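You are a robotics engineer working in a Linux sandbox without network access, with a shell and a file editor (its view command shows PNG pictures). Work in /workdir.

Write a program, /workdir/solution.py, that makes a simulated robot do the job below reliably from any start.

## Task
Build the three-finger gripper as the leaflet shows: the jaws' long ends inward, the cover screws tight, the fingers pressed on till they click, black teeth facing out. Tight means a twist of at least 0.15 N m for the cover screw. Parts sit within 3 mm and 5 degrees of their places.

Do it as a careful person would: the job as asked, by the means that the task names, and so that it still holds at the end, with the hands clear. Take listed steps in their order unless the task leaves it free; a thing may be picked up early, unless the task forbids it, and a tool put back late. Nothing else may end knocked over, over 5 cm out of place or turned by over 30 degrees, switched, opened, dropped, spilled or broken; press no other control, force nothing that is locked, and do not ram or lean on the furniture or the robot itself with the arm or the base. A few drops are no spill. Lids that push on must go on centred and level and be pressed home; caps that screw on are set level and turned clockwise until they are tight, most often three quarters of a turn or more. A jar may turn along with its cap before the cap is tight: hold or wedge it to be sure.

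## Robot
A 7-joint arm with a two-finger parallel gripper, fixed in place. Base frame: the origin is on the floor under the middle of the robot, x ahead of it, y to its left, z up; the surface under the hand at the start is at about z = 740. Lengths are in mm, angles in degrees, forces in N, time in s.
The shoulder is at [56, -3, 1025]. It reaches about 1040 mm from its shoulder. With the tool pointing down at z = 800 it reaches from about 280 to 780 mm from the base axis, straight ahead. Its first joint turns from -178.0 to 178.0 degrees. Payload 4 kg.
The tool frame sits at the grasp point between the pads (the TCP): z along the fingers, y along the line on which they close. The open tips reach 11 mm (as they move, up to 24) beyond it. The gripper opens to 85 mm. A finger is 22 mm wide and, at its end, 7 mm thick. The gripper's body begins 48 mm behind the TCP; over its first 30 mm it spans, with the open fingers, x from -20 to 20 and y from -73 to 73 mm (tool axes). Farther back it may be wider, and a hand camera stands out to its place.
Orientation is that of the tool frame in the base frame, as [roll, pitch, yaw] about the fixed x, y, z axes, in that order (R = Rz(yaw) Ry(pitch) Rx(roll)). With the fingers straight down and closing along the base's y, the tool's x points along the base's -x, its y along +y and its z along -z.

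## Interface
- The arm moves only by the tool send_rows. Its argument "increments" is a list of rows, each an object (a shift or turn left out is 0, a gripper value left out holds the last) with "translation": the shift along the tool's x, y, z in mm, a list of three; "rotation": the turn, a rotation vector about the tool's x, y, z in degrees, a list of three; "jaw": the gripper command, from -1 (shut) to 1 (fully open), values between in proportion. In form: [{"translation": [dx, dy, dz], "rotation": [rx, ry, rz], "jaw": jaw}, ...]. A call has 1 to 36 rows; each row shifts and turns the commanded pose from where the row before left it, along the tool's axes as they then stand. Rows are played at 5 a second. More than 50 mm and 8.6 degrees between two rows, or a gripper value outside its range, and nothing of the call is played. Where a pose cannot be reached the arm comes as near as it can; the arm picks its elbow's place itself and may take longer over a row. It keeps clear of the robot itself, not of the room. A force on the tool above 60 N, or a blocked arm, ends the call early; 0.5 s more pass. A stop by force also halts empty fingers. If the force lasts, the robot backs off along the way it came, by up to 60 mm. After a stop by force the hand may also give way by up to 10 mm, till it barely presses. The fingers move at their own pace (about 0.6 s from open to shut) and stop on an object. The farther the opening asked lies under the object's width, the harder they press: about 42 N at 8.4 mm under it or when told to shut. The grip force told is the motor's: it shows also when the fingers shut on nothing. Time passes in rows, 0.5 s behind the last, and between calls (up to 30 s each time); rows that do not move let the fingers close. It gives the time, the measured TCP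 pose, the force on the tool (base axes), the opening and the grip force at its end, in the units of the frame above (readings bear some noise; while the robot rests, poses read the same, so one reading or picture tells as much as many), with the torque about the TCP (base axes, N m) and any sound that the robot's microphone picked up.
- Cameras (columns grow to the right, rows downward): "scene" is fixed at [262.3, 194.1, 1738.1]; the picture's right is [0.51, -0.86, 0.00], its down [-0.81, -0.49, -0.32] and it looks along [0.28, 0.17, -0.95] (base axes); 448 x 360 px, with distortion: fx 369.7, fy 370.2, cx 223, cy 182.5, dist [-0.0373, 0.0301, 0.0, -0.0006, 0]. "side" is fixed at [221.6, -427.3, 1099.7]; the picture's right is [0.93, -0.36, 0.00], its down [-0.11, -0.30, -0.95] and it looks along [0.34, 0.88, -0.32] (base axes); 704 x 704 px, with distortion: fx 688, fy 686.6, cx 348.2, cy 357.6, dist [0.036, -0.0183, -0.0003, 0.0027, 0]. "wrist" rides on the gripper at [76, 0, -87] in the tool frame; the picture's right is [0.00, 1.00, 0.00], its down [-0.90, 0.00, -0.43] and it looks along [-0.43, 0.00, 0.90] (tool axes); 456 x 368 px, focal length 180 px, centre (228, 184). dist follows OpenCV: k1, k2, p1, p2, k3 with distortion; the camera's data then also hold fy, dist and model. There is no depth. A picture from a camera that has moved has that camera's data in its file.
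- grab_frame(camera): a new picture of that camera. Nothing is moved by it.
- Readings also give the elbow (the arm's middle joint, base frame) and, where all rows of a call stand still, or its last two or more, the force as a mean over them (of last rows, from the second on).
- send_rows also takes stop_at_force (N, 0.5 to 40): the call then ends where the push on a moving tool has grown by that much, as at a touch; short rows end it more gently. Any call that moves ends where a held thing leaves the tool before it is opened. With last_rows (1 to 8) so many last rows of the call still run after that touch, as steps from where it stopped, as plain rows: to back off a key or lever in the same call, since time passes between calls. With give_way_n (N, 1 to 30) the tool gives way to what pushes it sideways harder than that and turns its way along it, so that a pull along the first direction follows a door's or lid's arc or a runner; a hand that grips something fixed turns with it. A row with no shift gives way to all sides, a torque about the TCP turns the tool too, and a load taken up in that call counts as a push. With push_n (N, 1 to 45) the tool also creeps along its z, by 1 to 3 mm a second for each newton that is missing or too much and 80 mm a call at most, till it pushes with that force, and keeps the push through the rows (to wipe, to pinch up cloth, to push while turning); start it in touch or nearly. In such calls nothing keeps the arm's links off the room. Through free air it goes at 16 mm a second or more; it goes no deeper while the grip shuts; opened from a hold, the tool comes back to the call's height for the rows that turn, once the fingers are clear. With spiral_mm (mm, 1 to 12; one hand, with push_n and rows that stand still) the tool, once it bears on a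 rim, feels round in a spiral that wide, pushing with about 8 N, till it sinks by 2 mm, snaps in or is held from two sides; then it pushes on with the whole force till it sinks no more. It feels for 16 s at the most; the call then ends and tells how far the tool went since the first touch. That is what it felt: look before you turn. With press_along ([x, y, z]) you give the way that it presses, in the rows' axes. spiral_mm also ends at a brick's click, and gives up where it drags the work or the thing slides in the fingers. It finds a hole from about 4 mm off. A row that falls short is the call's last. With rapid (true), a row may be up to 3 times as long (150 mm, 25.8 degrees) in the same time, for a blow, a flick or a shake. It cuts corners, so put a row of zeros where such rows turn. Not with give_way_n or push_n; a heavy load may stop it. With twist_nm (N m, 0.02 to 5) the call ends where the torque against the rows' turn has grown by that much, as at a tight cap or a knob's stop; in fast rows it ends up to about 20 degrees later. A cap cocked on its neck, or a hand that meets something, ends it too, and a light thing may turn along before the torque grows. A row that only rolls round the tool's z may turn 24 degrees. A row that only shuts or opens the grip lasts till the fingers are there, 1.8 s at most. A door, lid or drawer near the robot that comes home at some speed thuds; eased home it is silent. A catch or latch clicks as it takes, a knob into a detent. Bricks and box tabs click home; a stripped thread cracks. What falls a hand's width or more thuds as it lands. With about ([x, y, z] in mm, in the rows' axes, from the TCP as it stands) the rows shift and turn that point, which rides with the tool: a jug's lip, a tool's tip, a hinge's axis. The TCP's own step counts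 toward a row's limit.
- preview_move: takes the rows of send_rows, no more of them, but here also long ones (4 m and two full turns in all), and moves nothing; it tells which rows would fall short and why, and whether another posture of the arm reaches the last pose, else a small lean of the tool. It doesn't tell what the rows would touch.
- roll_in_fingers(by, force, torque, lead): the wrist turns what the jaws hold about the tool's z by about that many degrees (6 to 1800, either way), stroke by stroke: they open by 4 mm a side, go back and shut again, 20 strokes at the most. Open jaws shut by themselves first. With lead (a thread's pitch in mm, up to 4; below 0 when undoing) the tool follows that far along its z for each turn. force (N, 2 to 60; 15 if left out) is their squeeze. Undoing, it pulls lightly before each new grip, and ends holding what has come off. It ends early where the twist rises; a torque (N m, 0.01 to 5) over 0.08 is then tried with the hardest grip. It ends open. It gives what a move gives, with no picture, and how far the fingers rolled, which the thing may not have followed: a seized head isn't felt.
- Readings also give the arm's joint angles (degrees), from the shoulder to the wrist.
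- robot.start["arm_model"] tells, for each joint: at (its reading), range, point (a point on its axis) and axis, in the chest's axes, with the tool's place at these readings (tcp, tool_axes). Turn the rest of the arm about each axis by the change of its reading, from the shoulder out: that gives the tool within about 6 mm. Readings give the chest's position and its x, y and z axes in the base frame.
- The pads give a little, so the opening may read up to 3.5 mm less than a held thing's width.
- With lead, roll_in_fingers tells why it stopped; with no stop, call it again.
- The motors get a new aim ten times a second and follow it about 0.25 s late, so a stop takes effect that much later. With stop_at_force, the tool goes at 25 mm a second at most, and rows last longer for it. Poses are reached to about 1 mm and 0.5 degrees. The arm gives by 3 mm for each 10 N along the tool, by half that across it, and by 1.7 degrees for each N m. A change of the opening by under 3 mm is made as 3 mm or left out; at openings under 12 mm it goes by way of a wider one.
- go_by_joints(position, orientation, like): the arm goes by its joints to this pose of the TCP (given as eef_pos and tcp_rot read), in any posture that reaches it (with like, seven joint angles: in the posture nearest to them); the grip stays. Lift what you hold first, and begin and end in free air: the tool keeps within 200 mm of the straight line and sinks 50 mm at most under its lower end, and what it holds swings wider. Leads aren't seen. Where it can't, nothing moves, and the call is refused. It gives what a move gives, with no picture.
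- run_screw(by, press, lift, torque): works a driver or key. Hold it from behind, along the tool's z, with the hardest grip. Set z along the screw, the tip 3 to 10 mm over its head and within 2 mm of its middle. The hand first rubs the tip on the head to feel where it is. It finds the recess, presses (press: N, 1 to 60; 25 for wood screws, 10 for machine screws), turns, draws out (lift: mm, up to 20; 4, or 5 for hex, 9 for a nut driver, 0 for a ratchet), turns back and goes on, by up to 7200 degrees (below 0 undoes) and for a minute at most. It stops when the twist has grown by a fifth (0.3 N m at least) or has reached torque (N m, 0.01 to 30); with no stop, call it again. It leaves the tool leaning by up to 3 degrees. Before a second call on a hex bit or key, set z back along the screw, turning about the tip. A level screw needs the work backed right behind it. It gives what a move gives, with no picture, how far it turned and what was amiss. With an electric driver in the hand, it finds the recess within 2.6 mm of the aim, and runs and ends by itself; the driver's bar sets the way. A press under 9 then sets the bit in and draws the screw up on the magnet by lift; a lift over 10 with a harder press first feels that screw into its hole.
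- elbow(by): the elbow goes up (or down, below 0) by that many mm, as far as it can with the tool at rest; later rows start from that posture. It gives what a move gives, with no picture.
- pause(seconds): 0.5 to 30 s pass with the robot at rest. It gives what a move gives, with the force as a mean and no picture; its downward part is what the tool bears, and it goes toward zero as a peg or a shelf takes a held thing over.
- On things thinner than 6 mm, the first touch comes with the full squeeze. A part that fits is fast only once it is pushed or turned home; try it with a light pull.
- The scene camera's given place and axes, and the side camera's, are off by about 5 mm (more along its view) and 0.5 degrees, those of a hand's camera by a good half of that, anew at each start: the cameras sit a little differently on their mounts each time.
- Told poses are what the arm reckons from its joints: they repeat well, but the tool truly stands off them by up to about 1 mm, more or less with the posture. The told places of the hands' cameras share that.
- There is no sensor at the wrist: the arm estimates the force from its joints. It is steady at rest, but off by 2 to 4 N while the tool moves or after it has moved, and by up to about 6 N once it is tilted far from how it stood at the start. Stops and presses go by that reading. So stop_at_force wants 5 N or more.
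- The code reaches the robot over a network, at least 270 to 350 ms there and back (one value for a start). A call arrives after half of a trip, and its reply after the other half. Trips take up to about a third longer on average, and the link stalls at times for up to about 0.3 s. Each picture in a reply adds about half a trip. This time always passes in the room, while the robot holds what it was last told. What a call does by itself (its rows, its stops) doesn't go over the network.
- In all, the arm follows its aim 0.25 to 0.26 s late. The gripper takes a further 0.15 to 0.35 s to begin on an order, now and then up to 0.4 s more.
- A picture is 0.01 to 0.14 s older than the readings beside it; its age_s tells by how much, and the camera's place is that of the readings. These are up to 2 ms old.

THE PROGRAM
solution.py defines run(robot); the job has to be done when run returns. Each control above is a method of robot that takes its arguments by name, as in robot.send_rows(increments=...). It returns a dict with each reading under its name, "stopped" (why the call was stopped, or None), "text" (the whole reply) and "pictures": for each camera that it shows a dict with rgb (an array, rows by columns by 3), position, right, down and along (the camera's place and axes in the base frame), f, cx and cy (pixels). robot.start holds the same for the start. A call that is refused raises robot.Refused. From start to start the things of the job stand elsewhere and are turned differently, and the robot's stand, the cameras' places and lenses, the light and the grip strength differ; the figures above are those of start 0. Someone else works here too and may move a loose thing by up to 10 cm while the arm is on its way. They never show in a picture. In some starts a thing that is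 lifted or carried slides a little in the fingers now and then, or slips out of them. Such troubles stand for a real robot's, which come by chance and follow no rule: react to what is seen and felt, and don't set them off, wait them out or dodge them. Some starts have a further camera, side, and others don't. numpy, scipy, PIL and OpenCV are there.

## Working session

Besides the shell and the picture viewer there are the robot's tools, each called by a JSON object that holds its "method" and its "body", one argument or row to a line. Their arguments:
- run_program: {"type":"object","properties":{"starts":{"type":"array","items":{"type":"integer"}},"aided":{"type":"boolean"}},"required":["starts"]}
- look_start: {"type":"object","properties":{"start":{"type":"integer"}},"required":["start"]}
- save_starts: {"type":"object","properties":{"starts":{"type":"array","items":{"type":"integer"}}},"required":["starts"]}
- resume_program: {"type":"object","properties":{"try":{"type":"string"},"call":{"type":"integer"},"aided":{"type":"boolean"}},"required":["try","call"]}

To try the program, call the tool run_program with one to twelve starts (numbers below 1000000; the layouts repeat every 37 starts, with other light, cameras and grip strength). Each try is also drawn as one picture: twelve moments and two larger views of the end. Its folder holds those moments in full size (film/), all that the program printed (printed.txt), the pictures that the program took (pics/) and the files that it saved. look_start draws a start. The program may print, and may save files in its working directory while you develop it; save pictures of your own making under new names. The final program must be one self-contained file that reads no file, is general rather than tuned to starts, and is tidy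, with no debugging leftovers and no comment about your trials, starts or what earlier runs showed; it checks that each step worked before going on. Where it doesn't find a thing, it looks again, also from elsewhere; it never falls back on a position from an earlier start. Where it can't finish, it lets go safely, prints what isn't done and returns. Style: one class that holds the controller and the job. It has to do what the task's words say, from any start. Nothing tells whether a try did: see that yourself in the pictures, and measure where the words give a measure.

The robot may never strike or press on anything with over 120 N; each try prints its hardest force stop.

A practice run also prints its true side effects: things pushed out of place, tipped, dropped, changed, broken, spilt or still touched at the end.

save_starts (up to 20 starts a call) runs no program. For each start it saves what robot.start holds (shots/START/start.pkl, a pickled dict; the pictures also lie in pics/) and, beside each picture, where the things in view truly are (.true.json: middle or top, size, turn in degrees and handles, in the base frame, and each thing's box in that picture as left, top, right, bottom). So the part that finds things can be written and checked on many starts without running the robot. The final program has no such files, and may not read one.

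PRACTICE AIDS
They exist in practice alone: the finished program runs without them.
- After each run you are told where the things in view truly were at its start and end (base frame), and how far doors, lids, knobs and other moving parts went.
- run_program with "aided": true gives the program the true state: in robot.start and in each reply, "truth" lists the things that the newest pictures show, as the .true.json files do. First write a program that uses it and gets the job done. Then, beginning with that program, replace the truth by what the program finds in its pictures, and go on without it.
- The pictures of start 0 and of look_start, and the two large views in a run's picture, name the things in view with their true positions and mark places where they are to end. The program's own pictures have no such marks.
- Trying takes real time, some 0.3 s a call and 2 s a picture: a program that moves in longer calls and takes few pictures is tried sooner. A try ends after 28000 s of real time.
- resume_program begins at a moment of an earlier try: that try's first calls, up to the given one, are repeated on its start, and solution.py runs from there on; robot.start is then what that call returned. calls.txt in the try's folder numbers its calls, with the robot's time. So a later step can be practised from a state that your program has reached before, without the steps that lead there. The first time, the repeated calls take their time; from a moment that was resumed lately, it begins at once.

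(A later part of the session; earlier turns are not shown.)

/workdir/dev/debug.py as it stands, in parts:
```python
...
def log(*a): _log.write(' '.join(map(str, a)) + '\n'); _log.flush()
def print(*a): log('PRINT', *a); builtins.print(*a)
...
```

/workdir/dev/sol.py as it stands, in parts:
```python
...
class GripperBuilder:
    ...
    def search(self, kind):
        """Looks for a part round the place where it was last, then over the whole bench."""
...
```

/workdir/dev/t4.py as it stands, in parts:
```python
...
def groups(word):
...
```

{"method": "resume_program", "body": {
  "try": "runs/019_start34",
  "call": 486,
  "aided": true
}}

```text
start 34: the program ran to its end; ended at 1804 s after 427 calls; force stops 0; side effects: none; picture: runs/020_start34/film.png
truly, at the start (base frame, mm): gripper piston middle [507.0, 537.0, 772.0], turned -150.0 degrees; bronze gland ring middle [443.0, 671.0, 744.0], turned 81.0 degrees; wedge cone middle [635.0, 618.0, 747.0], turned -140.0 degrees; gripper cover middle [422.0, 330.0, 750.0], turned 61.0 degrees; base jaw middle [810.0, 145.0, 757.0], turned 57.0 degrees; base jaw middle [319.0, 132.0, 757.0], turned -76.0 degrees; base jaw middle [526.0, -48.0, 757.0], turned 90.0 degrees; gripper finger middle [442.0, 187.0, 750.0], turned 73.0 degrees; cover screw middle [700.0, 142.0, 773.0], turned -90.0 degrees; gripper finger middle [342.0, 203.0, 750.0], turned -104.0 degrees; cover screw middle [700.0, 106.0, 773.0], turned -90.0 degrees; gripper finger middle [514.0, 112.0, 750.0], turned -153.0 degrees; cover screw middle [700.0, 70.0, 773.0], turned -90.0 degrees; yellow t-handle hex key middle [700.0, 8.0, 800.0], turned -180.0 degrees
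truly, at the end (base frame, mm): gripper piston middle [575.0, 300.0, 804.0], turned -150.0 degrees; gripper cover middle [575.0, 300.0, 822.0], turned 29.0 degrees; base jaw middle [557.0, 332.0, 815.0], turned 120.0 degrees; base jaw middle [611.0, 300.0, 815.0], turned 0.0 degrees; base jaw middle [557.0, 269.0, 815.0], turned -120.0 degrees; gripper finger middle [442.0, 187.0, 750.0], turned 73.0 degrees; cover screw middle [597.0, 338.0, 821.0], turned -154.0 degrees; gripper finger middle [342.0, 203.0, 750.0], turned -104.0 degrees; cover screw middle [531.0, 300.0, 815.0], turned -100.0 degrees; gripper finger middle [514.0, 112.0, 750.0], turned -153.0 degrees; cover screw middle [597.0, 262.0, 815.0], turned -156.0 degrees; yellow t-handle hex key middle [700.0, 7.0, 800.0], turned -180.0 degrees; gripper leaflet middle [846.0, 429.0, 873.0], turned -77.0 degrees
```

```bash
cd /workdir && grep -v "send[0-9]" runs/020_start34/log.txt | cut -c1-230
```

```text
STATE over screw [531.0, 300.0, 816.0] -75.0 key [528.0, 300.0, 886.0] -15.0 0 tool [530.4 299.4 943.2] 164.9 [2.3, -1.1, -0.1] 17.9
STATE down screw [531.0, 300.0, 816.0] -75.0 key [531.0, 301.0, 878.0] -15.0 0 tool [532.9 300.5 935.2] 164.9 [3.2, -1.9, 1.6] 17.9
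STATE turned screw [531.0, 300.0, 815.0] 40.0 key [531.0, 300.0, 878.0] 95.0 1 tool [533.  301.1 934.8] -85.1 [0.6, 0.3, 0.3] 17.9
STATE down screw [531.0, 300.0, 815.0] 39.0 key [531.0, 301.0, 877.0] -80.0 1 tool [531.7 299.5 939.4] 100.1 [3.0, 0.1, 1.0] 17.9
STATE spiral screw [531.0, 300.0, 815.0] 38.0 key [530.0, 301.0, 877.0] -81.0 1 tool [530.5 300.1 939.3] 98.8 [3.3, -2.3, 7.3] 17.9
STATE turned screw [531.0, 300.0, 815.0] -45.0 key [531.0, 301.0, 877.0] -166.0 1 tool [530.1 300.6 939.1] 13.8 [4.5, -1.4, 4.4] 17.9
STEP -47.0 key -168.0 0 tool 11.7 T 0.12 +- 0.02 w 17.9 25.6
STEP -50.0 key -171.0 1 tool 9.0 T -0.00 +- 0.01 w 17.9 25.5
STEP -52.0 key -173.0 1 tool 6.9 T -0.03 +- 0.01 w 17.9 25.9
STEP -54.0 key -176.0 1 tool 4.1 T 0.10 +- 0.03 w 17.9 26.1
STEP -55.0 key -179.0 1 tool 1.4 T 0.17 +- 0.02 w 17.9 25.6
STEP -56.0 key 179.0 1 tool -0.8 T 0.19 +- 0.03 w 17.9 25.9
STEP -58.0 key 177.0 0 tool -3.3 T 0.32 +- 0.01 w 17.9 26.3
STEP -60.0 key 175.0 0 tool -5.6 T 0.43 +- 0.01 w 17.9 26.1
STEP -62.0 key 172.0 0 tool -8.3 T 0.32 +- 0.02 w 17.9 25.9
STEP -64.0 key 169.0 0 tool -10.7 T 0.19 +- 0.03 w 17.9 25.9
STEP -66.0 key 167.0 0 tool -12.9 T 0.29 +- 0.02 w 17.9 26.0
STEP -69.0 key 165.0 0 tool -15.3 T 0.31 +- 0.03 w 17.9 26.1
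STEP -71.0 key 162.0 0 tool -18.2 T 0.20 +- 0.01 w 17.9 26.5
STEP -74.0 key 160.0 0 tool -20.6 T 0.26 +- 0.03 w 17.9 25.9
STEP -76.0 key 158.0 0 tool -22.8 T 0.35 +- 0.03 w 17.9 26.1
STEP -78.0 key 155.0 0 tool -25.3 T 0.39 +- 0.02 w 17.9 25.8
STEP -80.0 key 153.0 0 tool -27.7 T 0.42 +- 0.02 w 18.2 25.5
STEP -82.0 key 151.0 0 tool -29.9 T 0.53 +- 0.02 w 18.2 25.9
STEP -85.0 key 148.0 0 tool -32.5 T 0.59 +- 0.02 w 18.2 25.2
STEP -87.0 key 146.0 0 tool -34.9 T 0.67 +- 0.02 w 18.2 25.9
STEP -89.0 key 144.0 0 tool -37.3 T 0.60 +- 0.02 w 18.2 25.9
STEP -92.0 key 142.0 0 tool -39.9 T 0.63 +- 0.01 w 18.2 26.3
STEP -93.0 key 140.0 0 tool -42.2 T 0.65 +- 0.01 w 18.9 25.6
STEP -95.0 key 139.0 0 tool -44.5 T 0.72 +- 0.02 w 19.2 25.6
STEP -96.0 key 137.0 0 tool -47.1 T 0.79 +- 0.01 w 19.5 25.9
STEP -98.0 key 136.0 0 tool -49.4 T 0.85 +- 0.02 w 19.8 26.0
STEP -99.0 key 134.0 0 tool -52.2 T 0.83 +- 0.01 w 20.5 25.8
STEP -100.0 key 133.0 0 tool -54.4 T 0.91 +- 0.02 w 20.8 25.7
BACK -100.0 key 133.0 tool -52.2 T 0.55 +- 0.04 w 19.8
BACK -100.0 key 133.0 tool -49.4 T 0.52 +- 0.01 w 18.9
BACK -100.0 key 134.0 tool -46.9 T 0.39 +- 0.05 w 17.9
BACK -100.0 key 136.0 tool -44.2 T 0.12 +- 0.01 w 17.9
BACK -100.0 key 139.0 tool -41.3 T 0.12 +- 0.02 w 17.9
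BACK -100.0 key 142.0 tool -38.2 T 0.08 +- 0.01 w 17.9
STATE out screw [531.0, 300.0, 815.0] -100.0 key [529.0, 300.0, 905.0] 142.0 0 tool [528.6 301.6 965.8] -38.1 [2.9, -0.4, 0.2] 17.9
STATE home screw [531.0, 300.0, 815.0] -100.0 key [701.0, 9.0, 800.0] -180.0 0 tool [699.8   7.5 860.9] 0.1 [0.8, -2.2, 6.4] 17.9
STATE left screw [531.0, 300.0, 815.0] -100.0 key [700.0, 7.0, 800.0] -180.0 2 tool [699.8   8.5 943.8] -0.3 [1.1, -2.2, 0.5] 32.0
PULL 843.6 [3.5, -2.7, 0.6] 13.1 26.1
PULL 843.6 [3.9, -2.4, -1.5] 13.1 25.4
PULL 843.6 [4.8, -1.8, -3.4] 13.1 25.7
PULL 843.6 [4.9, -1.9, -4.9] 13.1 25.4
PULL 843.6 [5.4, -1.5, -6.1] 13.1 25.4
PULL 843.7 [6.1, -1.0, -8.1] 13.1 25.4
PULL 843.7 [6.5, -0.9, -9.1] 13.1 25.9
PULL 843.7 [6.9, -0.7, -10.5] 13.1 25.7
PULL 844.3 [6.8, -0.7, -11.3] 13.1 25.9
PULL 844.8 [6.8, -0.6, -11.3] 13.1 26.0
PULL 846.0 [4.6, -1.9, -11.8] 13.1 26.2
PULL 846.5 [4.9, -1.4, -12.9] 13.1 26.3
PULL 846.9 [4.9, -1.5, -12.9] 13.1 26.1
PULL 858.5 [1.5, -1.9, 1.4] 0.0 20.4
PULL 859.6 [1.2, -1.7, 1.0] 0.0 20.4
PULL 860.5 [1.5, -1.3, 1.1] 0.0 20.3
```

```bash
cd /workdir
grep "send4 " runs/018_start34/log.txt | tail -17 | sed -E 's/.*\] \[ *([-0-9.]+) .*F (\[[^]]*\]) w ([0-9.]+).*/\1 \2 \3/' | tr '\n' ';'; echo; for s in 19 14 35 7 28 31 6; do echo "== $s"; grep -A14 "INSERT finger" runs/017_start$s/log.txt | grep "INSERT\|force': \(16\|24\|34\|9\)} .*\(snap\|stopped\)\|spiral\|FEEL\|force': \(24\|34\)" | sed -E "s/q \[[^]]*\]//; s/stopped in row [0-9]*: the force on the tool changed by as much a.?.?.?/STOP/; s/\{'stop_at_force'://" | cut -c1-150; done
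```

```text
0. [ 2.  -2.  -0.8] 21.8;54.2 [ 5.2 -0.9  1.5] 11.5;48.5 [ 4.  -0.2  2.8] 12.2;42.7 [ 4.5 -1.7  3.9] 12.5;36.5 [ 5.8 -0.8  2.4] 12.8;30.4 [ 5.6 -1.5  3.5] 12.8;24. [ 6.3 -1.1  2.1] 13.1;18.2 [ 5.2 -1.5  3. ] 13.1;12.2 [ 3.2 -2.6  3.6] 12.8;6.1 [ 2.8 -1.3  3.3] 12.8;-0.1 [ 3.4 -2.8  3.8] 12.2;-6. [ 2.4 -2.5  4.3] 11.5;-11.7 [ 2.  -2.9  4.4] 11.5;-17.6 [ 4.  -1.7  3.4] 12.5;-23.9 [ 2.2 -2.8  7.2] 12.8;-29.7 [ 3.3 -2.5  4.6] 12.8;-35.6 [ 1.6 -3.1  4.3] 13.1;
== 19
INSERT finger [554. 164. 818.] tool [553.9 165.4 845.8]
   #413 t1594 send10  16} [554.9 164.7 850.6] [44.   3.3  0. ] F [-0.6 -0.6  2.3] w 21.8  STOPheard': 'snap'}
INSERT finger [553.7 236.8 818. ] tool [555.1 235.  847.1]
   #460 t1696 send10  16} [555.6 235.2 847.4] [-82.8   1.3   0.1] F [-0.9 -0.4  0.3] w 21.8  stopped in row 10: the force on the tool changed by as mu
INSERT finger [616.8 200.6 818. ] tool [614.9 200.9 846.3]
   #524 t1822 send10  16} [615.5 200.5 848.6] [-17.9  -0.   -0.1] F [-1.3 -1.6  2.4] w 21.8  stopped in row 10: the force on the tool changed by as mu
   #525 t1826 send13  24} [615.7 200.8 847.2] [-18.    0.2  -0.1] F [-7.7 -4.3 19.8] w 21.8   {'heard': 'snap'}
== 14
INSERT finger [553.7  63.8 818. ] tool [553.7  64.7 846.6]
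   #430 t1359 send10  16} [554.3  64.  847.6] [53.3  1.9  0.2] F [-0.1  1.4  0.6] w 22.1  STOPheard': 'snap'}
INSERT finger [616.7 100.3 817.9] tool [615.2 100.9 847.8]
   #494 t1486 send10  16} [615.8 100.4 846.8] [-9.7 -0.5 -0. ] F [-5.  -2.5  1.9] w 22.1  stopped in row 10: the force on the tool changed by as much 
INSERT finger [553.7 136.6 818. ] tool [554.4 134.8 846.2]
   #562 t1623 send10  16} [554.8 134.6 848.1] [106.6   0.1  -0.1] F [-2.2  0.5  1.8] w 22.1  STOP
   #563 t1626 send13  24} [555.  134.6 846.8] [106.6   0.    0. ] F [-5.9 -0.8 23.6] w 22.1   {'heard': 'snap'}
== 35
INSERT finger [616.5 200.2 818. ] tool [614.3 200.  847. ]
   #472 t1406 send13  24} [614.8 200.7 846.6] [-17.9   0.7   0.2] F [-11.1  -3.9  36.7] w 21.9   {'heard': 'snap'}
INSERT finger [553.4 236.4 818. ] tool [554.1 234.5 847.4]
   #522 t1507 send10  16} [555.4 235.3 849. ] [97.1  0.1  0.2] F [-0.3 -1.3  3.5] w 21.9  stopped in row 10: the force on the tool changed by as much 
   #523 t1510 send13  24} [555.3 235.4 847.8] [97.1  0.2  0.1] F [-6.5 -3.8 22.4] w 21.9   {'heard': 'snap'}
INSERT finger [553.6 163.7 818. ] tool [554.2 165.5 846.7]
INSERT finger [553.6 163.7 818. ] tool [554.1 165.8 847. ]
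   #642 t1739 send10  16} [553.5 165.  847.7] [43.1  1.1 -0.3] F [-1.1 -1.1  2.9] w 21.9  stopped in row 10: the force on the tool changed by as much 
== 7
INSERT finger [603.4 214.3 818. ] tool [604.2 215.4 846.1]
   #424 t1926 send13  24} [605.1 216.7 842. ] [40.5  1.2 -0.2] F [-7.6 -3.2 28.5] w 22.1   {'heard': 'snap'}
INSERT finger [603.2 287.1 818. ] tool [604.3 285.4 846.4]
   #491 t2062 send10  16} [604.5 285.8 846.3] [-85.2   0.5   0.2] F [-6.8 -1.9 20.7] w 22.1   {'heard': 'snap'}
INSERT finger [666.3 250.9 817.9] tool [664.7 250.8 846.8]
   #557 t2194 send13  24} [665.2 251.2 841.9] [-20.4   0.9   0.1] F [-7.2 -6.4 27.5] w 22.1   {'heard': 'snap'}
== 28
INSERT finger [616.6 200.  818. ] tool [613.9 200.6 846.2]
   #402 t1290 send10  16} [614.2 200.6 846.9] [-18.1   0.2  -0.3] F [ 0.8 -0.1  2.2] w 21.9  stopped in row 10: the force on the tool changed by as mu
INSERT finger [553.8 163.3 818. ] tool [555.  165.1 846.2]
   #454 t1393 send12  9} [555.5 165.6 859.1] [43.4 -0.2  0. ] F [1.1 0.6 3.5] w 21.9  STOP
   #455 t1396 send8 {'push_n': 10, 'spiral_mm': 4} [555.7 165.6 848.1] [43.5 -0.   0.3] F [ 1.3 -0.1  3.3] w 21.9  stopped in row 8: it sank and bears
   #456 t1399 send10  16} [555.8 165.8 848.1] [43.5 -0.   0.3] F [ 1.8 -0.3  2.4] w 21.9  STOP
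   #457 t1402 send13  24} [555.7 165.7 846.9] [43.4 -0.1  0.2] F [-4.6 -2.2 23.7] w 21.9   {'heard': 'snap'}
INSERT finger [553.4 236.1 818. ] tool [554.9 233.4 847.3]
   #523 t1526 send10  16} [555.5 234.  848.5] [-82.3   0.1   0.1] F [0.8 0.5 1.1] w 21.9  stopped in row 10: the force on the tool changed by as much 
== 31
INSERT finger [553.6 164.1 818. ] tool [554.4 166.2 847.3]
   #371 t1325 send10  16} [554.5 165.1 847.6] [43.6 -0.1 -0.3] F [-0.3 -0.7  2.1] w 22.0  stopped in row 10: the force on the tool changed by as much 
INSERT finger [553.5 236.8 818. ] tool [554.  234.7 847. ]
   #438 t1463 send10  16} [555.5 235.7 847.5] [-83.   -0.1   0.1] F [-0.7 -1.7  0.1] w 22.0  stopped in row 10: the force on the tool changed by as mu
INSERT finger [616.5 200.6 818. ] tool [607.3 201.  877.6]
   #546 t1668 send10  16} [608.8 201.  878.4] [71.5  0.6 -0.1] F [-0.6 -0.5  1.2] w 10.0  stopped in row 10: the force on the tool changed by as much 
== 6
INSERT finger [554.3 264.1 818. ] tool [555.2 265.8 846.9]
   #400 t1392 send10  16} [556.  266.4 847.8] [34.5  0.3 -0.1] F [-1.5  0.7 -2. ] w 22.0  stopped in row 10: the force on the tool changed by as much 
INSERT finger [617.2 300.6 818. ] tool [615.7 301.2 846.8]
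   #464 t1526 send10  16} [616.  301.  848.5] [-26.    0.1   0.2] F [-1.2  1.4 -1. ] w 22.0  stopped in row 10: the force on the tool changed by as mu
   #465 t1530 send13  24} [616.1 301.  848.1] [-25.9   0.3   0.2] F [-6.8 -1.9 16.6] w 22.0   
   #466 t1534 send16  34} [617.8 300.5 842. ] [-25.9   0.7   0.2] F [-9.7 -5.5 33. ] w 22.0   {'heard': 'snap'}
INSERT finger [554.2 336.8 818. ] tool [554.9 335.5 847.1]
   #537 t1676 send10  16} [555.2 336.2 847.6] [89.  -0.  -0.2] F [-2.2 -0.2 -0.8] w 22.0  stopped in row 10: the force on the tool changed by as much 
```

```bash
cd /workdir
python3 - <<'E'
import re,glob
for f in sorted(glob.glob('/workdir/runs/017_*/log.txt')):
    L=open(f).read().split('\n'); picks=sum(l.startswith('PICK') for l in L); print(f[18:26],'picks',picks)
    for i,l in enumerate(L):
        if 'slipped' in l or 'did not close' in l:
            j=max(k for k in range(i) if L[k].startswith('PICK')); g=[k for k in range(j,i) if 'grip pick' in L[k]]
            pos=lambda l:re.search(r'\[ *([-\d. ]+)\]',l).group(1)
            calls=[k for k in range(g[0] if g else j,i) if L[k].startswith('   #')]
            t0=[k for k in range(j,calls[0]) if L[k].startswith('   #')]
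            print('  ',L[j].split('@')[0],'from',pos(L[t0[-1]]) if t0 else '', L[t0[-1]].split()[1] if t0 else '','->',' '.join(L[calls[-1]].split()[:3]),pos(L[calls[-1]]),'ncalls',len(calls),'w',re.search(r' w (\S+)',L[calls[-1]]).group(1),L[calls[-1]].split(']')[-1][:42] if 'stopped' not in L[calls[-1]] else re.search('stopped.{0,40}',L[calls[-1]]).group(0), 'NOCLOSE' if 'close' in l else '')
E
```

```text
start0/l picks 10
   PICK jaw from 462.6 218.4 781.9 t282 -> #143 t284 send13 463.3 218.8 829.8 ncalls 1 w 2.0 stopped in row 5: the held thing left the tool; 
   PICK jaw from 624.4 105.7 782.  t303 -> #156 t306 send15 585.9 204.8 868.7 ncalls 1 w 2.0 stopped in row 10: the held thing left the tool 
   PICK jaw from 351.1 121.1 781.8 t340 -> #178 t344 send19 562.9 256.6 893.  ncalls 1 w 1.5 stopped in row 15: the held thing left the tool 
start10/ picks 3
   PICK cone from 613.  471.  766.6 t200 -> #94 t204 send18 594.5 271.9 863.7 ncalls 1 w 27.9 stopped in row 13: the held thing left the tool 
start14/ picks 21
   PICK piston from 604.1 -13.4 806.9 t109 -> #44 t112 send14 603.3 -12.6 864.4 ncalls 1 w 3.5 stopped in row 5: the held thing left the tool; 
   PICK piston from 605.5 -13.3 806.6 t139 -> #61 t142 send14 605.5 -13.5 886.8 ncalls 1 w 3.2 stopped in row 6: the held thing left the tool; 
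start15/ picks 6
start19/ picks 19
   PICK gland ring from 412.8 212.3 763.  t142 -> #66 t144 send15 434.8 212.9 815.6 ncalls 1 w 44.9 stopped in row 6: the held thing left the tool; 
start25/ picks 10
start28/ picks 18
   PICK jaw from 626.5  16.7 781.9 t240 -> #121 t244 send16 597.9  86.8 858.5 ncalls 1 w 2.0 stopped in row 9: the held thing left the tool; 
start31/ picks 20
start34/ picks 11
start35/ picks 26
   PICK gland ring from   -> #65 t148 send2 613.4 445.9 770.3 ncalls 5 w 67.5    NOCLOSE
   PICK gland ring from   -> #75 t165 send2 615.3 446.5 770.5 ncalls 5 w 67.5    NOCLOSE
   PICK gland ring from 614.6 447.6 763.5 t182 -> #87 t184 send17 613.4 397.9 806.  ncalls 1 w 44.8 stopped in row 6: the held thing left the tool; 
   PICK gland ring from 623.6 424.5 763.1 t210 -> #104 t212 send17 612.5 395.8 805.7 ncalls 1 w 44.8 stopped in row 5: the held thing left the tool; 
   PICK cover from 601.9 639.2 774.3 t453 -> #241 t457 send18 467.7 513.7 815.6 ncalls 1 w 20.0 stopped in row 11: the held thing left the tool 
   PICK cover from 500.2 546.8 772.6 t482 -> #258 t484 send22 509.3 526.8 816.  ncalls 1 w 20.5 stopped in row 5: the held thing left the tool; 
   PICK finger from 778.5 -22.7 770.9 t1307 -> #426 t1310 send35 777.7 -23.4 863.6 ncalls 1 w 18.1 stopped in row 8: the held thing left the tool; 
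   PICK finger from 786.5 -33.1 767.8 t1574 -> #557 t1577 send25 786.2 -32.8 875.9 ncalls 1 w 17.6 stopped in row 8: the held thing left the tool; 
   PICK finger from 515.3 -196.6  768.7 t1648 -> #596 t1651 send21 543.1 -122.6  810.1 ncalls 1 w 12.4 stopped in row 7: the held thing left the tool; 
start6/l picks 19
start7/l picks 20
```

```bash
cd /workdir && grep -h "grip check" runs/017_*/log.txt | python3 -c "
import sys,re,numpy as np
rows=[]
for l in sys.stdin:
    s=list(map(float,re.search(r'sup ([\d. ]+) shift',l).group(1).split())); k=re.search(r'\] (\w[\w ]*)@',l).group(1); e=re.search(r'err\[(.*)\]',l)
    if not e: print('notruth',k,s); continue
    e=np.array(e.group(1).split(),float); tt=int(re.search(r'tilt(\d+) err',l).group(1)); mt=int(re.search(r'tilt(\d+) true',l).group(1)); sh=re.search(r'shift (\[.*?\]) turn (\[.*?\])',l).groups()
    rows.append((k,s[0],e,tt-mt))
    if max(s[1:])>s[0]+.06 or abs(e).max()>1.6 or abs(tt-mt)>1: print(k,s,sh,e,'tilt mine/true',mt,tt)
for k in sorted({r[0] for r in rows}):
    R=[r for r in rows if r[0]==k]; print(k,len(R),'sup',np.percentile([r[1] for r in R],[0,10,50]).round(2),'err mean',np.mean([r[2] for r in R],0).round(1),'sd',np.std([r[2] for r in R],0).round(1))
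"
```

```text
piston [0.55, 0.65, 0.58, 0.45, 0.27, 0.29] ('[ 0.5 -0.3  0.3]', '[ 0.  -1.2  0. ]') [0.4 0.6 0. ] tilt mine/true 1 0
cone [0.55, 0.65, 0.6, 0.48, 0.32, 0.3] ('[ 0.4 -0.2 -0.3]', '[-0.  -2.8 -0. ]') [-0.6 -0.2  0.5] tilt mine/true 3 0
jaw [0.35, 0.68, 0.62, 0.24, 0.12, 0.09] ('[ 0.4 -0.   2. ]', '[ 0. -0. -0.]') [ 0.7 -0.4 -0.1] tilt mine/true 0 1
jaw [0.27, 0.64, 0.7, 0.63, 0.28, 0.16] ('[-0.  -0.3  3. ]', '[ 0.  -0.7 -0.1]') [ 0.2  0.1 -0.3] tilt mine/true 1 3
piston [0.55, 0.65, 0.6, 0.47, 0.41, 0.25] ('[ 0.7 -0.2  0.9]', '[ 0.  -0.9  0. ]') [-0.2 -0.  -0.3] tilt mine/true 1 0
gland ring [0.5, 0.59, 0.59, 0.27, 0.25, 0.23] ('[-0.8  0.3  1.2]', '[-0.   0.2  0. ]') [-0.1  0.  -0.9] tilt mine/true 0 0
jaw [0.18, 0.19, 0.34, 0.52, 0.47, 0.19] ('[0.9 0.2 6.1]', '[-0.  -0.1  0. ]') [  0.1  -0.6 -10.2] tilt mine/true 132 1
jaw [0.62, 0.71, 0.73, 0.15, 0.25, 0.19] ('[-0.8 -0.1  1.5]', '[ 0.   0.9 -0. ]') [-0.8  0.3 -0.6] tilt mine/true 1 0
finger [0.39, 0.63, 0.51, 0.44, 0.34, 0.24] ('[ 0.1 -0.5 -0.7]', '[-0.  -2.  -0.1]') [0.6 0.3 0.9] tilt mine/true 2 1
finger [0.35, 0.48, 0.34, 0.31, 0.26, 0.21] ('[ 0.  -0.2 -1.2]', '[-0.   0.8 -0. ]') [-0.8 -0.2 -0.3] tilt mine/true 1 0
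finger [0.44, 0.62, 0.62, 0.61, 0.25, 0.24] ('[-1.2  0.2  1.9]', '[-0.  -1.6  0. ]') [-1.  -0.3 -0.9] tilt mine/true 93 93
piston [0.67, 0.75, 0.7, 0.52, 0.43, 0.29] ('[ 0.2 -0.1  0.2]', '[ 0. -1.  0.]') [ 0.4  0.6 -0.4] tilt mine/true 1 0
cone [0.4, 0.49, 0.5, 0.26, 0.27, 0.29] ('[-0.5  0.2  1.7]', '[-0.  -2.1 -0. ]') [-0.8 -0.4 -0.7] tilt mine/true 2 0
jaw [0.45, 0.55, 0.49, 0.39, 0.28, 0.2] ('[-0.1 -0.3 -0.2]', '[ 0.  -0.1 -0.1]') [0.7 0.3 0.7] tilt mine/true 0 1
jaw [0.61, 0.64, 0.68, 0.27, 0.29, 0.28] ('[-0.   0.1 -0. ]', '[-0. -0.  0.]') [ 0.2  0.2 -0.1] tilt mine/true 0 0
jaw [0.41, 0.56, 0.5, 0.4, 0.27, 0.18] ('[ 0.4 -0.   0.4]', '[ 0.  -0.1 -0. ]') [0.5 0.6 0.2] tilt mine/true 0 1
screw [0.29, 0.41, 0.24, 0.17, 0.18, 0.27] ('[-0.2  0.  -0.4]', '[-0.   0.8  0. ]') [0.4 0.4 0.7] tilt mine/true 1 0
finger [0.51, 0.59, 0.6, 0.53, 0.42, 0.26] ('[-1.5  0.4  2.6]', '[0.  0.2 0.1]') [ 0.1 -0.7 -0.4] tilt mine/true 0 1
finger [0.28, 0.36, 0.6, 0.49, 0.26, 0.38] ('[-0.4 -0.6  2.5]', '[-0.  -3.5 -0.1]') [0.8 0.7 1.9] tilt mine/true 3 2
finger [0.49, 0.65, 0.61, 0.56, 0.52, 0.45] ('[-0.6 -0.4 -0. ]', '[-0.   0.8 -0.4]') [ 0.4 -1.   0.5] tilt mine/true 1 1
finger [0.44, 0.6, 0.52, 0.45, 0.24, 0.16] ('[-0.1  0.2 -1.2]', '[ 0.  -1.4  0. ]') [-0.3 -0.4  1. ] tilt mine/true 1 0
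finger [0.43, 0.51, 0.52, 0.1, 0.13, 0.11] ('[-1.2 -0.2  0.9]', '[ 0.   0.6 -0. ]') [-0.6  0.2 -0.3] tilt mine/true 93 93
finger [0.47, 0.66, 0.36, 0.44, 0.45, 0.17] ('[ 0.  -0.4  1. ]', '[-0.   1.6  0.2]') [-0.5  0.4 -1.5] tilt mine/true 12 10
piston [0.53, 0.61, 0.56, 0.42, 0.34, 0.3] ('[ 0.4 -0.1  0.2]', '[ 0.  -1.1  0. ]') [ 0.8 -1.2 -0.8] tilt mine/true 1 1
jaw [0.59, 0.66, 0.64, 0.29, 0.13, 0.09] ('[-0.1 -0.1 -0. ]', '[ 0.  0. -0.]') [-0.3 -0.6  0.7] tilt mine/true 0 0
jaw [0.41, 0.67, 0.36, 0.36, 0.34, 0.39] ('[-0.4 -0.2 -0.5]', '[ 0.  -1.4 -0. ]') [-0.5  0.1  0.8] tilt mine/true 1 0
screw [0.35, 0.36, 0.38, 0.29, 0.26, 0.18] ('[0. 0. 0.]', '[-0. -0. -0.]') [ 0.3 -0.3  0.7] tilt mine/true 0 2
piston [0.62, 0.72, 0.68, 0.52, 0.43, 0.36] ('[0.6 0.3 1. ]', '[-0.  -1.1 -0. ]') [ 0.1 -0.2 -0.9] tilt mine/true 2 1
gland ring [0.58, 0.64, 0.56, 0.34, 0.35, 0.34] ('[-0.2  0.1 -0. ]', '[0. 0. 0.]') [ 0.4 -0.6  0.6] tilt mine/true 0 1
jaw [0.73, 0.79, 0.81, 0.28, 0.28, 0.27] ('[-0.8  0.1  1.4]', '[-0.  1.  0.]') [-0.4 -0.4 -0.8] tilt mine/true 1 0
screw [0.4, 0.55, 0.2, 0.27, 0.19, 0.21] ('[-0.3 -0.1 -0.5]', '[0.  0.1 0. ]') [ 0.8 -0.   0.6] tilt mine/true 0 0
finger [0.58, 0.67, 0.63, 0.46, 0.4, 0.27] ('[0.2 0.5 0.4]', '[ 0.  -0.8 -0.1]') [-0.4  0.1  0.5] tilt mine/true 1 1
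finger [0.65, 0.75, 0.44, 0.46, 0.31, 0.27] ('[-0.5  0.2 -0.9]', '[-0. -1. -0.]') [-0.8 -1.3  0.6] tilt mine/true 21 22
finger [0.21, 0.48, 0.64, 0.58, 0.42, 0.37] ('[0.5 0.2 2.6]', '[ 0.  -0.3  0. ]') [-0.4  0.3 -2. ] tilt mine/true 0 1
piston [0.71, 0.8, 0.76, 0.56, 0.39, 0.41] ('[0.4 0.  0.5]', '[ 0.  -1.1  0. ]') [-0.4 -0.1  0. ] tilt mine/true 1 0
jaw [0.67, 0.75, 0.77, 0.68, 0.25, 0.25] ('[-0.7  0.   1.7]', '[-0.   0.5  0. ]') [-0.6  0.2 -1. ] tilt mine/true 1 0
jaw [0.2, 0.72, 0.77, 0.75, 0.45, 0.24] ('[ 0.1 -0.2  3.1]', '[ 0.   0.6 -0. ]') [ 1.6 -2.2 -3.6] tilt mine/true 1 0
jaw [0.46, 0.82, 0.79, 0.43, 0.41, 0.26] ('[ 0.3 -0.4  0.6]', '[ 0.   1.6 -0.1]') [ 0.1  0.3 -0.3] tilt mine/true 2 0
screw [0.47, 0.54, 0.25, 0.23, 0.18, 0.21] ('[-0.1  0.1 -0. ]', '[0. 0. 0.]') [ 0.1 -0.1  0. ] tilt mine/true 0 1
finger [0.55, 0.62, 0.63, 0.51, 0.43, 0.24] ('[ 0.3 -0.3  0. ]', '[-0.  -0.  -0.1]') [-0.5 -0.6  0. ] tilt mine/true 0 1
finger [0.57, 0.71, 0.65, 0.51, 0.43, 0.37] ('[ 0.8 -0.3  0.6]', '[-0.   0.2 -0.1]') [-1.2  0.8 -1.4] tilt mine/true 1 1
finger [0.6, 0.67, 0.64, 0.56, 0.46, 0.19] ('[-0.   0.4 -0. ]', '[0.  0.  0.1]') [-0.2  0.5  0. ] tilt mine/true 0 0
finger [0.52, 0.71, 0.71, 0.63, 0.37, 0.22] ('[0.4 0.5 0.7]', '[-0.  -0.7  0.2]') [-0.7 -0.1 -0.6] tilt mine/true 94 93
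finger [0.65, 0.75, 0.68, 0.63, 0.56, 0.48] ('[-0.2 -0.7 -0.6]', '[-0.   0.  -0.1]') [-0.4  0.5 -0.6] tilt mine/true 0 1
finger [0.68, 0.81, 0.74, 0.53, 0.46, 0.3] ('[ 0.1 -0.1 -0.7]', '[-0. -1. -0.]') [ 0.4 -0.4  0.4] tilt mine/true 1 1
finger [0.47, 0.62, 0.46, 0.39, 0.41, 0.3] ('[-0.1 -1.   0.3]', '[-0.  -0.6 -0.1]') [-0.1  0.1 -0.4] tilt mine/true 0 0
gland ring [0.49, 0.56, 0.5, 0.37, 0.29, 0.26] ('[-0.1  0.4 -0. ]', '[-0. -0. -0.]') [ 1.   0.3 -0. ] tilt mine/true 0 0
cone [0.66, 0.81, 0.68, 0.42, 0.41, 0.39] ('[ 0.4  0.3 -1.3]', '[ 0.  -1.2  0. ]') [1.9 0.7 1.4] tilt mine/true 1 0
cone [0.53, 0.54, 0.51, 0.32, 0.3, 0.31] ('[0.1 0.1 0. ]', '[ 0. -0. -0.]') [ 2.1  0.2 -0.1] tilt mine/true 0 0
jaw [0.53, 0.69, 0.63, 0.44, 0.39, 0.21] ('[0.3 0.3 0.3]', '[-0.   1.1  0.1]') [1.7 0.3 0.4] tilt mine/true 1 0
jaw [0.08, 0.21, 0.54, 0.79, 0.78, 0.71] ('[0.5 0.1 6.8]', '[-0.  -0.7  0. ]') [0.9 0.6 1.2] tilt mine/true 0 0
jaw [0.66, 0.68, 0.55, 0.5, 0.33, 0.31] ('[ 0.1 -0.   0. ]', '[ 0.  0. -0.]') [ 2.1 -0.2 -0.9] tilt mine/true 0 0
cover [0.73, 0.73, 0.73, 0.54, 0.29, 0.2] ('[-0.1 -0.2 -0. ]', '[-0. -0.  0.]') [2.  0.8 0.8] tilt mine/true 0 0
screw [0.62, 0.62, 0.29, 0.27, 0.24, 0.22] ('[-0.  0. -0.]', '[0. 0. 0.]') [1.7 1.1 1. ] tilt mine/true 0 0
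screw [0.55, 0.58, 0.29, 0.29, 0.24, 0.22] ('[-0.1 -0.  -0. ]', '[0. 0. 0.]') [2.2 0.2 0.3] tilt mine/true 0 0
screw [0.65, 0.66, 0.24, 0.31, 0.26, 0.24] ('[ 0.1 -0.   0. ]', '[0. 0. 0.]') [2.7 0.7 1.4] tilt mine/true 0 0
jaw [0.63, 0.77, 0.72, 0.5, 0.35, 0.14] ('[-0.1 -0.3  0. ]', '[ 0.   0.9 -0.1]') [0.2 0.  0.4] tilt mine/true 1 0
jaw [0.79, 0.88, 0.83, 0.41, 0.36, 0.21] ('[ 0.2 -0.2  0.2]', '[ 0.   0.8 -0.1]') [-0.1 -0.3  0.3] tilt mine/true 1 0
jaw [0.62, 0.77, 0.8, 0.26, 0.25, 0.24] ('[-1.1 -0.   1. ]', '[0.  0.6 0. ]') [-0.4 -0.2 -0.9] tilt mine/true 1 0
screw [0.54, 0.61, 0.6, 0.23, 0.18, 0.24] ('[0.1 0.1 0. ]', '[-0. -0.  0.]') [0.6 0.4 1.1] tilt mine/true 0 1
finger [0.6, 0.69, 0.7, 0.62, 0.47, 0.39] ('[-1.6  0.1  3.3]', '[-0.  -0.2 -0.1]') [-0.5 -1.  -3.1] tilt mine/true 0 0
finger [0.53, 0.61, 0.46, 0.43, 0.36, 0.27] ('[ 0.2 -0.6 -0.7]', '[-0.  -0.2 -0. ]') [-0.1  0.3  0.4] tilt mine/true 0 0
finger [0.62, 0.84, 0.69, 0.57, 0.43, 0.27] ('[ 0.3 -0.3 -0.7]', '[-0.  -1.5 -0.1]') [0.2 0.7 1.1] tilt mine/true 1 0
gland ring [0.48, 0.59, 0.61, 0.32, 0.32, 0.29] ('[-1.   0.2  0.7]', '[-0.  -2.6 -0. ]') [0.8 0.4 0.2] tilt mine/true 3 0
jaw [0.67, 0.77, 0.8, 0.33, 0.28, 0.42] ('[-0.9 -0.2  1.2]', '[ 0.  -0.8  0. ]') [ 0.1  0.1 -1.5] tilt mine/true 1 0
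cover [0.66, 0.74, 0.74, 0.43, 0.31, 0.2] ('[-0.4 -0.2 -0. ]', '[ 0.  -0.  -0.2]') [ 0.7  0.5 -0.6] tilt mine/true 0 0
screw [0.59, 0.65, 0.23, 0.27, 0.24, 0.18] ('[-0.   0.1 -0. ]', '[-0.  0.  0.]') [ 0.6 -0.1 -0.4] tilt mine/true 0 0
finger [0.71, 0.78, 0.42, 0.58, 0.52, 0.32] ('[-0.1 -0.1 -0. ]', '[ 0.  0. -0.]') [0.5 0.  0.7] tilt mine/true 0 0
piston [0.63, 0.73, 0.69, 0.51, 0.39, 0.4] ('[ 0.4 -0.2  0.4]', '[ 0.  -0.6  0. ]') [-0.4  0.7 -0.4] tilt mine/true 1 1
cone [0.63, 0.81, 0.76, 0.53, 0.42, 0.34] ('[ 0.1 -0.2 -0.5]', '[-0.  -3.1 -0. ]') [-0.5  0.1  1.3] tilt mine/true 3 1
jaw [0.65, 0.75, 0.77, 0.29, 0.32, 0.2] ('[-1.2 -0.1  1.3]', '[ 0.  1. -0.]') [-1.1  0.5 -2. ] tilt mine/true 1 0
cover [0.59, 0.72, 0.72, 0.55, 0.3, 0.22] ('[ 0.4  0.  -0.9]', '[-0.  -0.1 -0. ]') [-0.7  1.4  0.7] tilt mine/true 0 0
finger [0.68, 0.79, 0.7, 0.57, 0.51, 0.29] ('[ 0.1  0.  -1.1]', '[-0. -1. -0.]') [-0.9  0.9  0.5] tilt mine/true 1 0
finger [0.63, 0.73, 0.43, 0.51, 0.35, 0.25] ('[-0.  -0.1 -1. ]', '[ 0.  -0.9 -0. ]') [-0.1 -0.4  1. ] tilt mine/true 1 0
finger [0.49, 0.56, 0.44, 0.38, 0.3, 0.31] ('[-0. -0. -0.]', '[-0.  0.  0.]') [-1.1  0.4 -0.4] tilt mine/true 0 1
cone 14 sup [0.4  0.42 0.56] err mean [0.4 0.  0.5] sd [0.9 0.4 0.6]
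cover 12 sup [0.59 0.61 0.69] err mean [0.2 0.4 0.3] sd [0.7 0.6 0.5]
finger 55 sup [0.21 0.43 0.62] err mean [-0.2  0.   0.1] sd [0.5 0.6 0.8]
gland ring 12 sup [0.48 0.49 0.57] err mean [0.2 0.1 0.2] sd [0.4 0.4 0.5]
jaw 34 sup [0.08 0.29 0.65] err mean [ 0.3 -0.  -0.5] sd [0.7 0.5 1.9]
piston 12 sup [0.53 0.55 0.62] err mean [ 0.2  0.1 -0.4] sd [0.6 0.6 0.5]
screw 27 sup [0.28 0.36 0.48] err mean [0.6 0.2 0.5] sd [0.8 0.5 0.5]
```

```bash
cd /workdir && ls && wc -l src/*
```

```text
dev
pics
runs
shots
solution.py
src
start0
view
    8 src/00_head.py
  180 src/10_geo.py
   93 src/20_arm.py
   81 src/30_parts.py
  135 src/40_vision.py
  180 src/50_finding.py
  182 src/60_planning.py
  475 src/70_job.py
 1334 total
```

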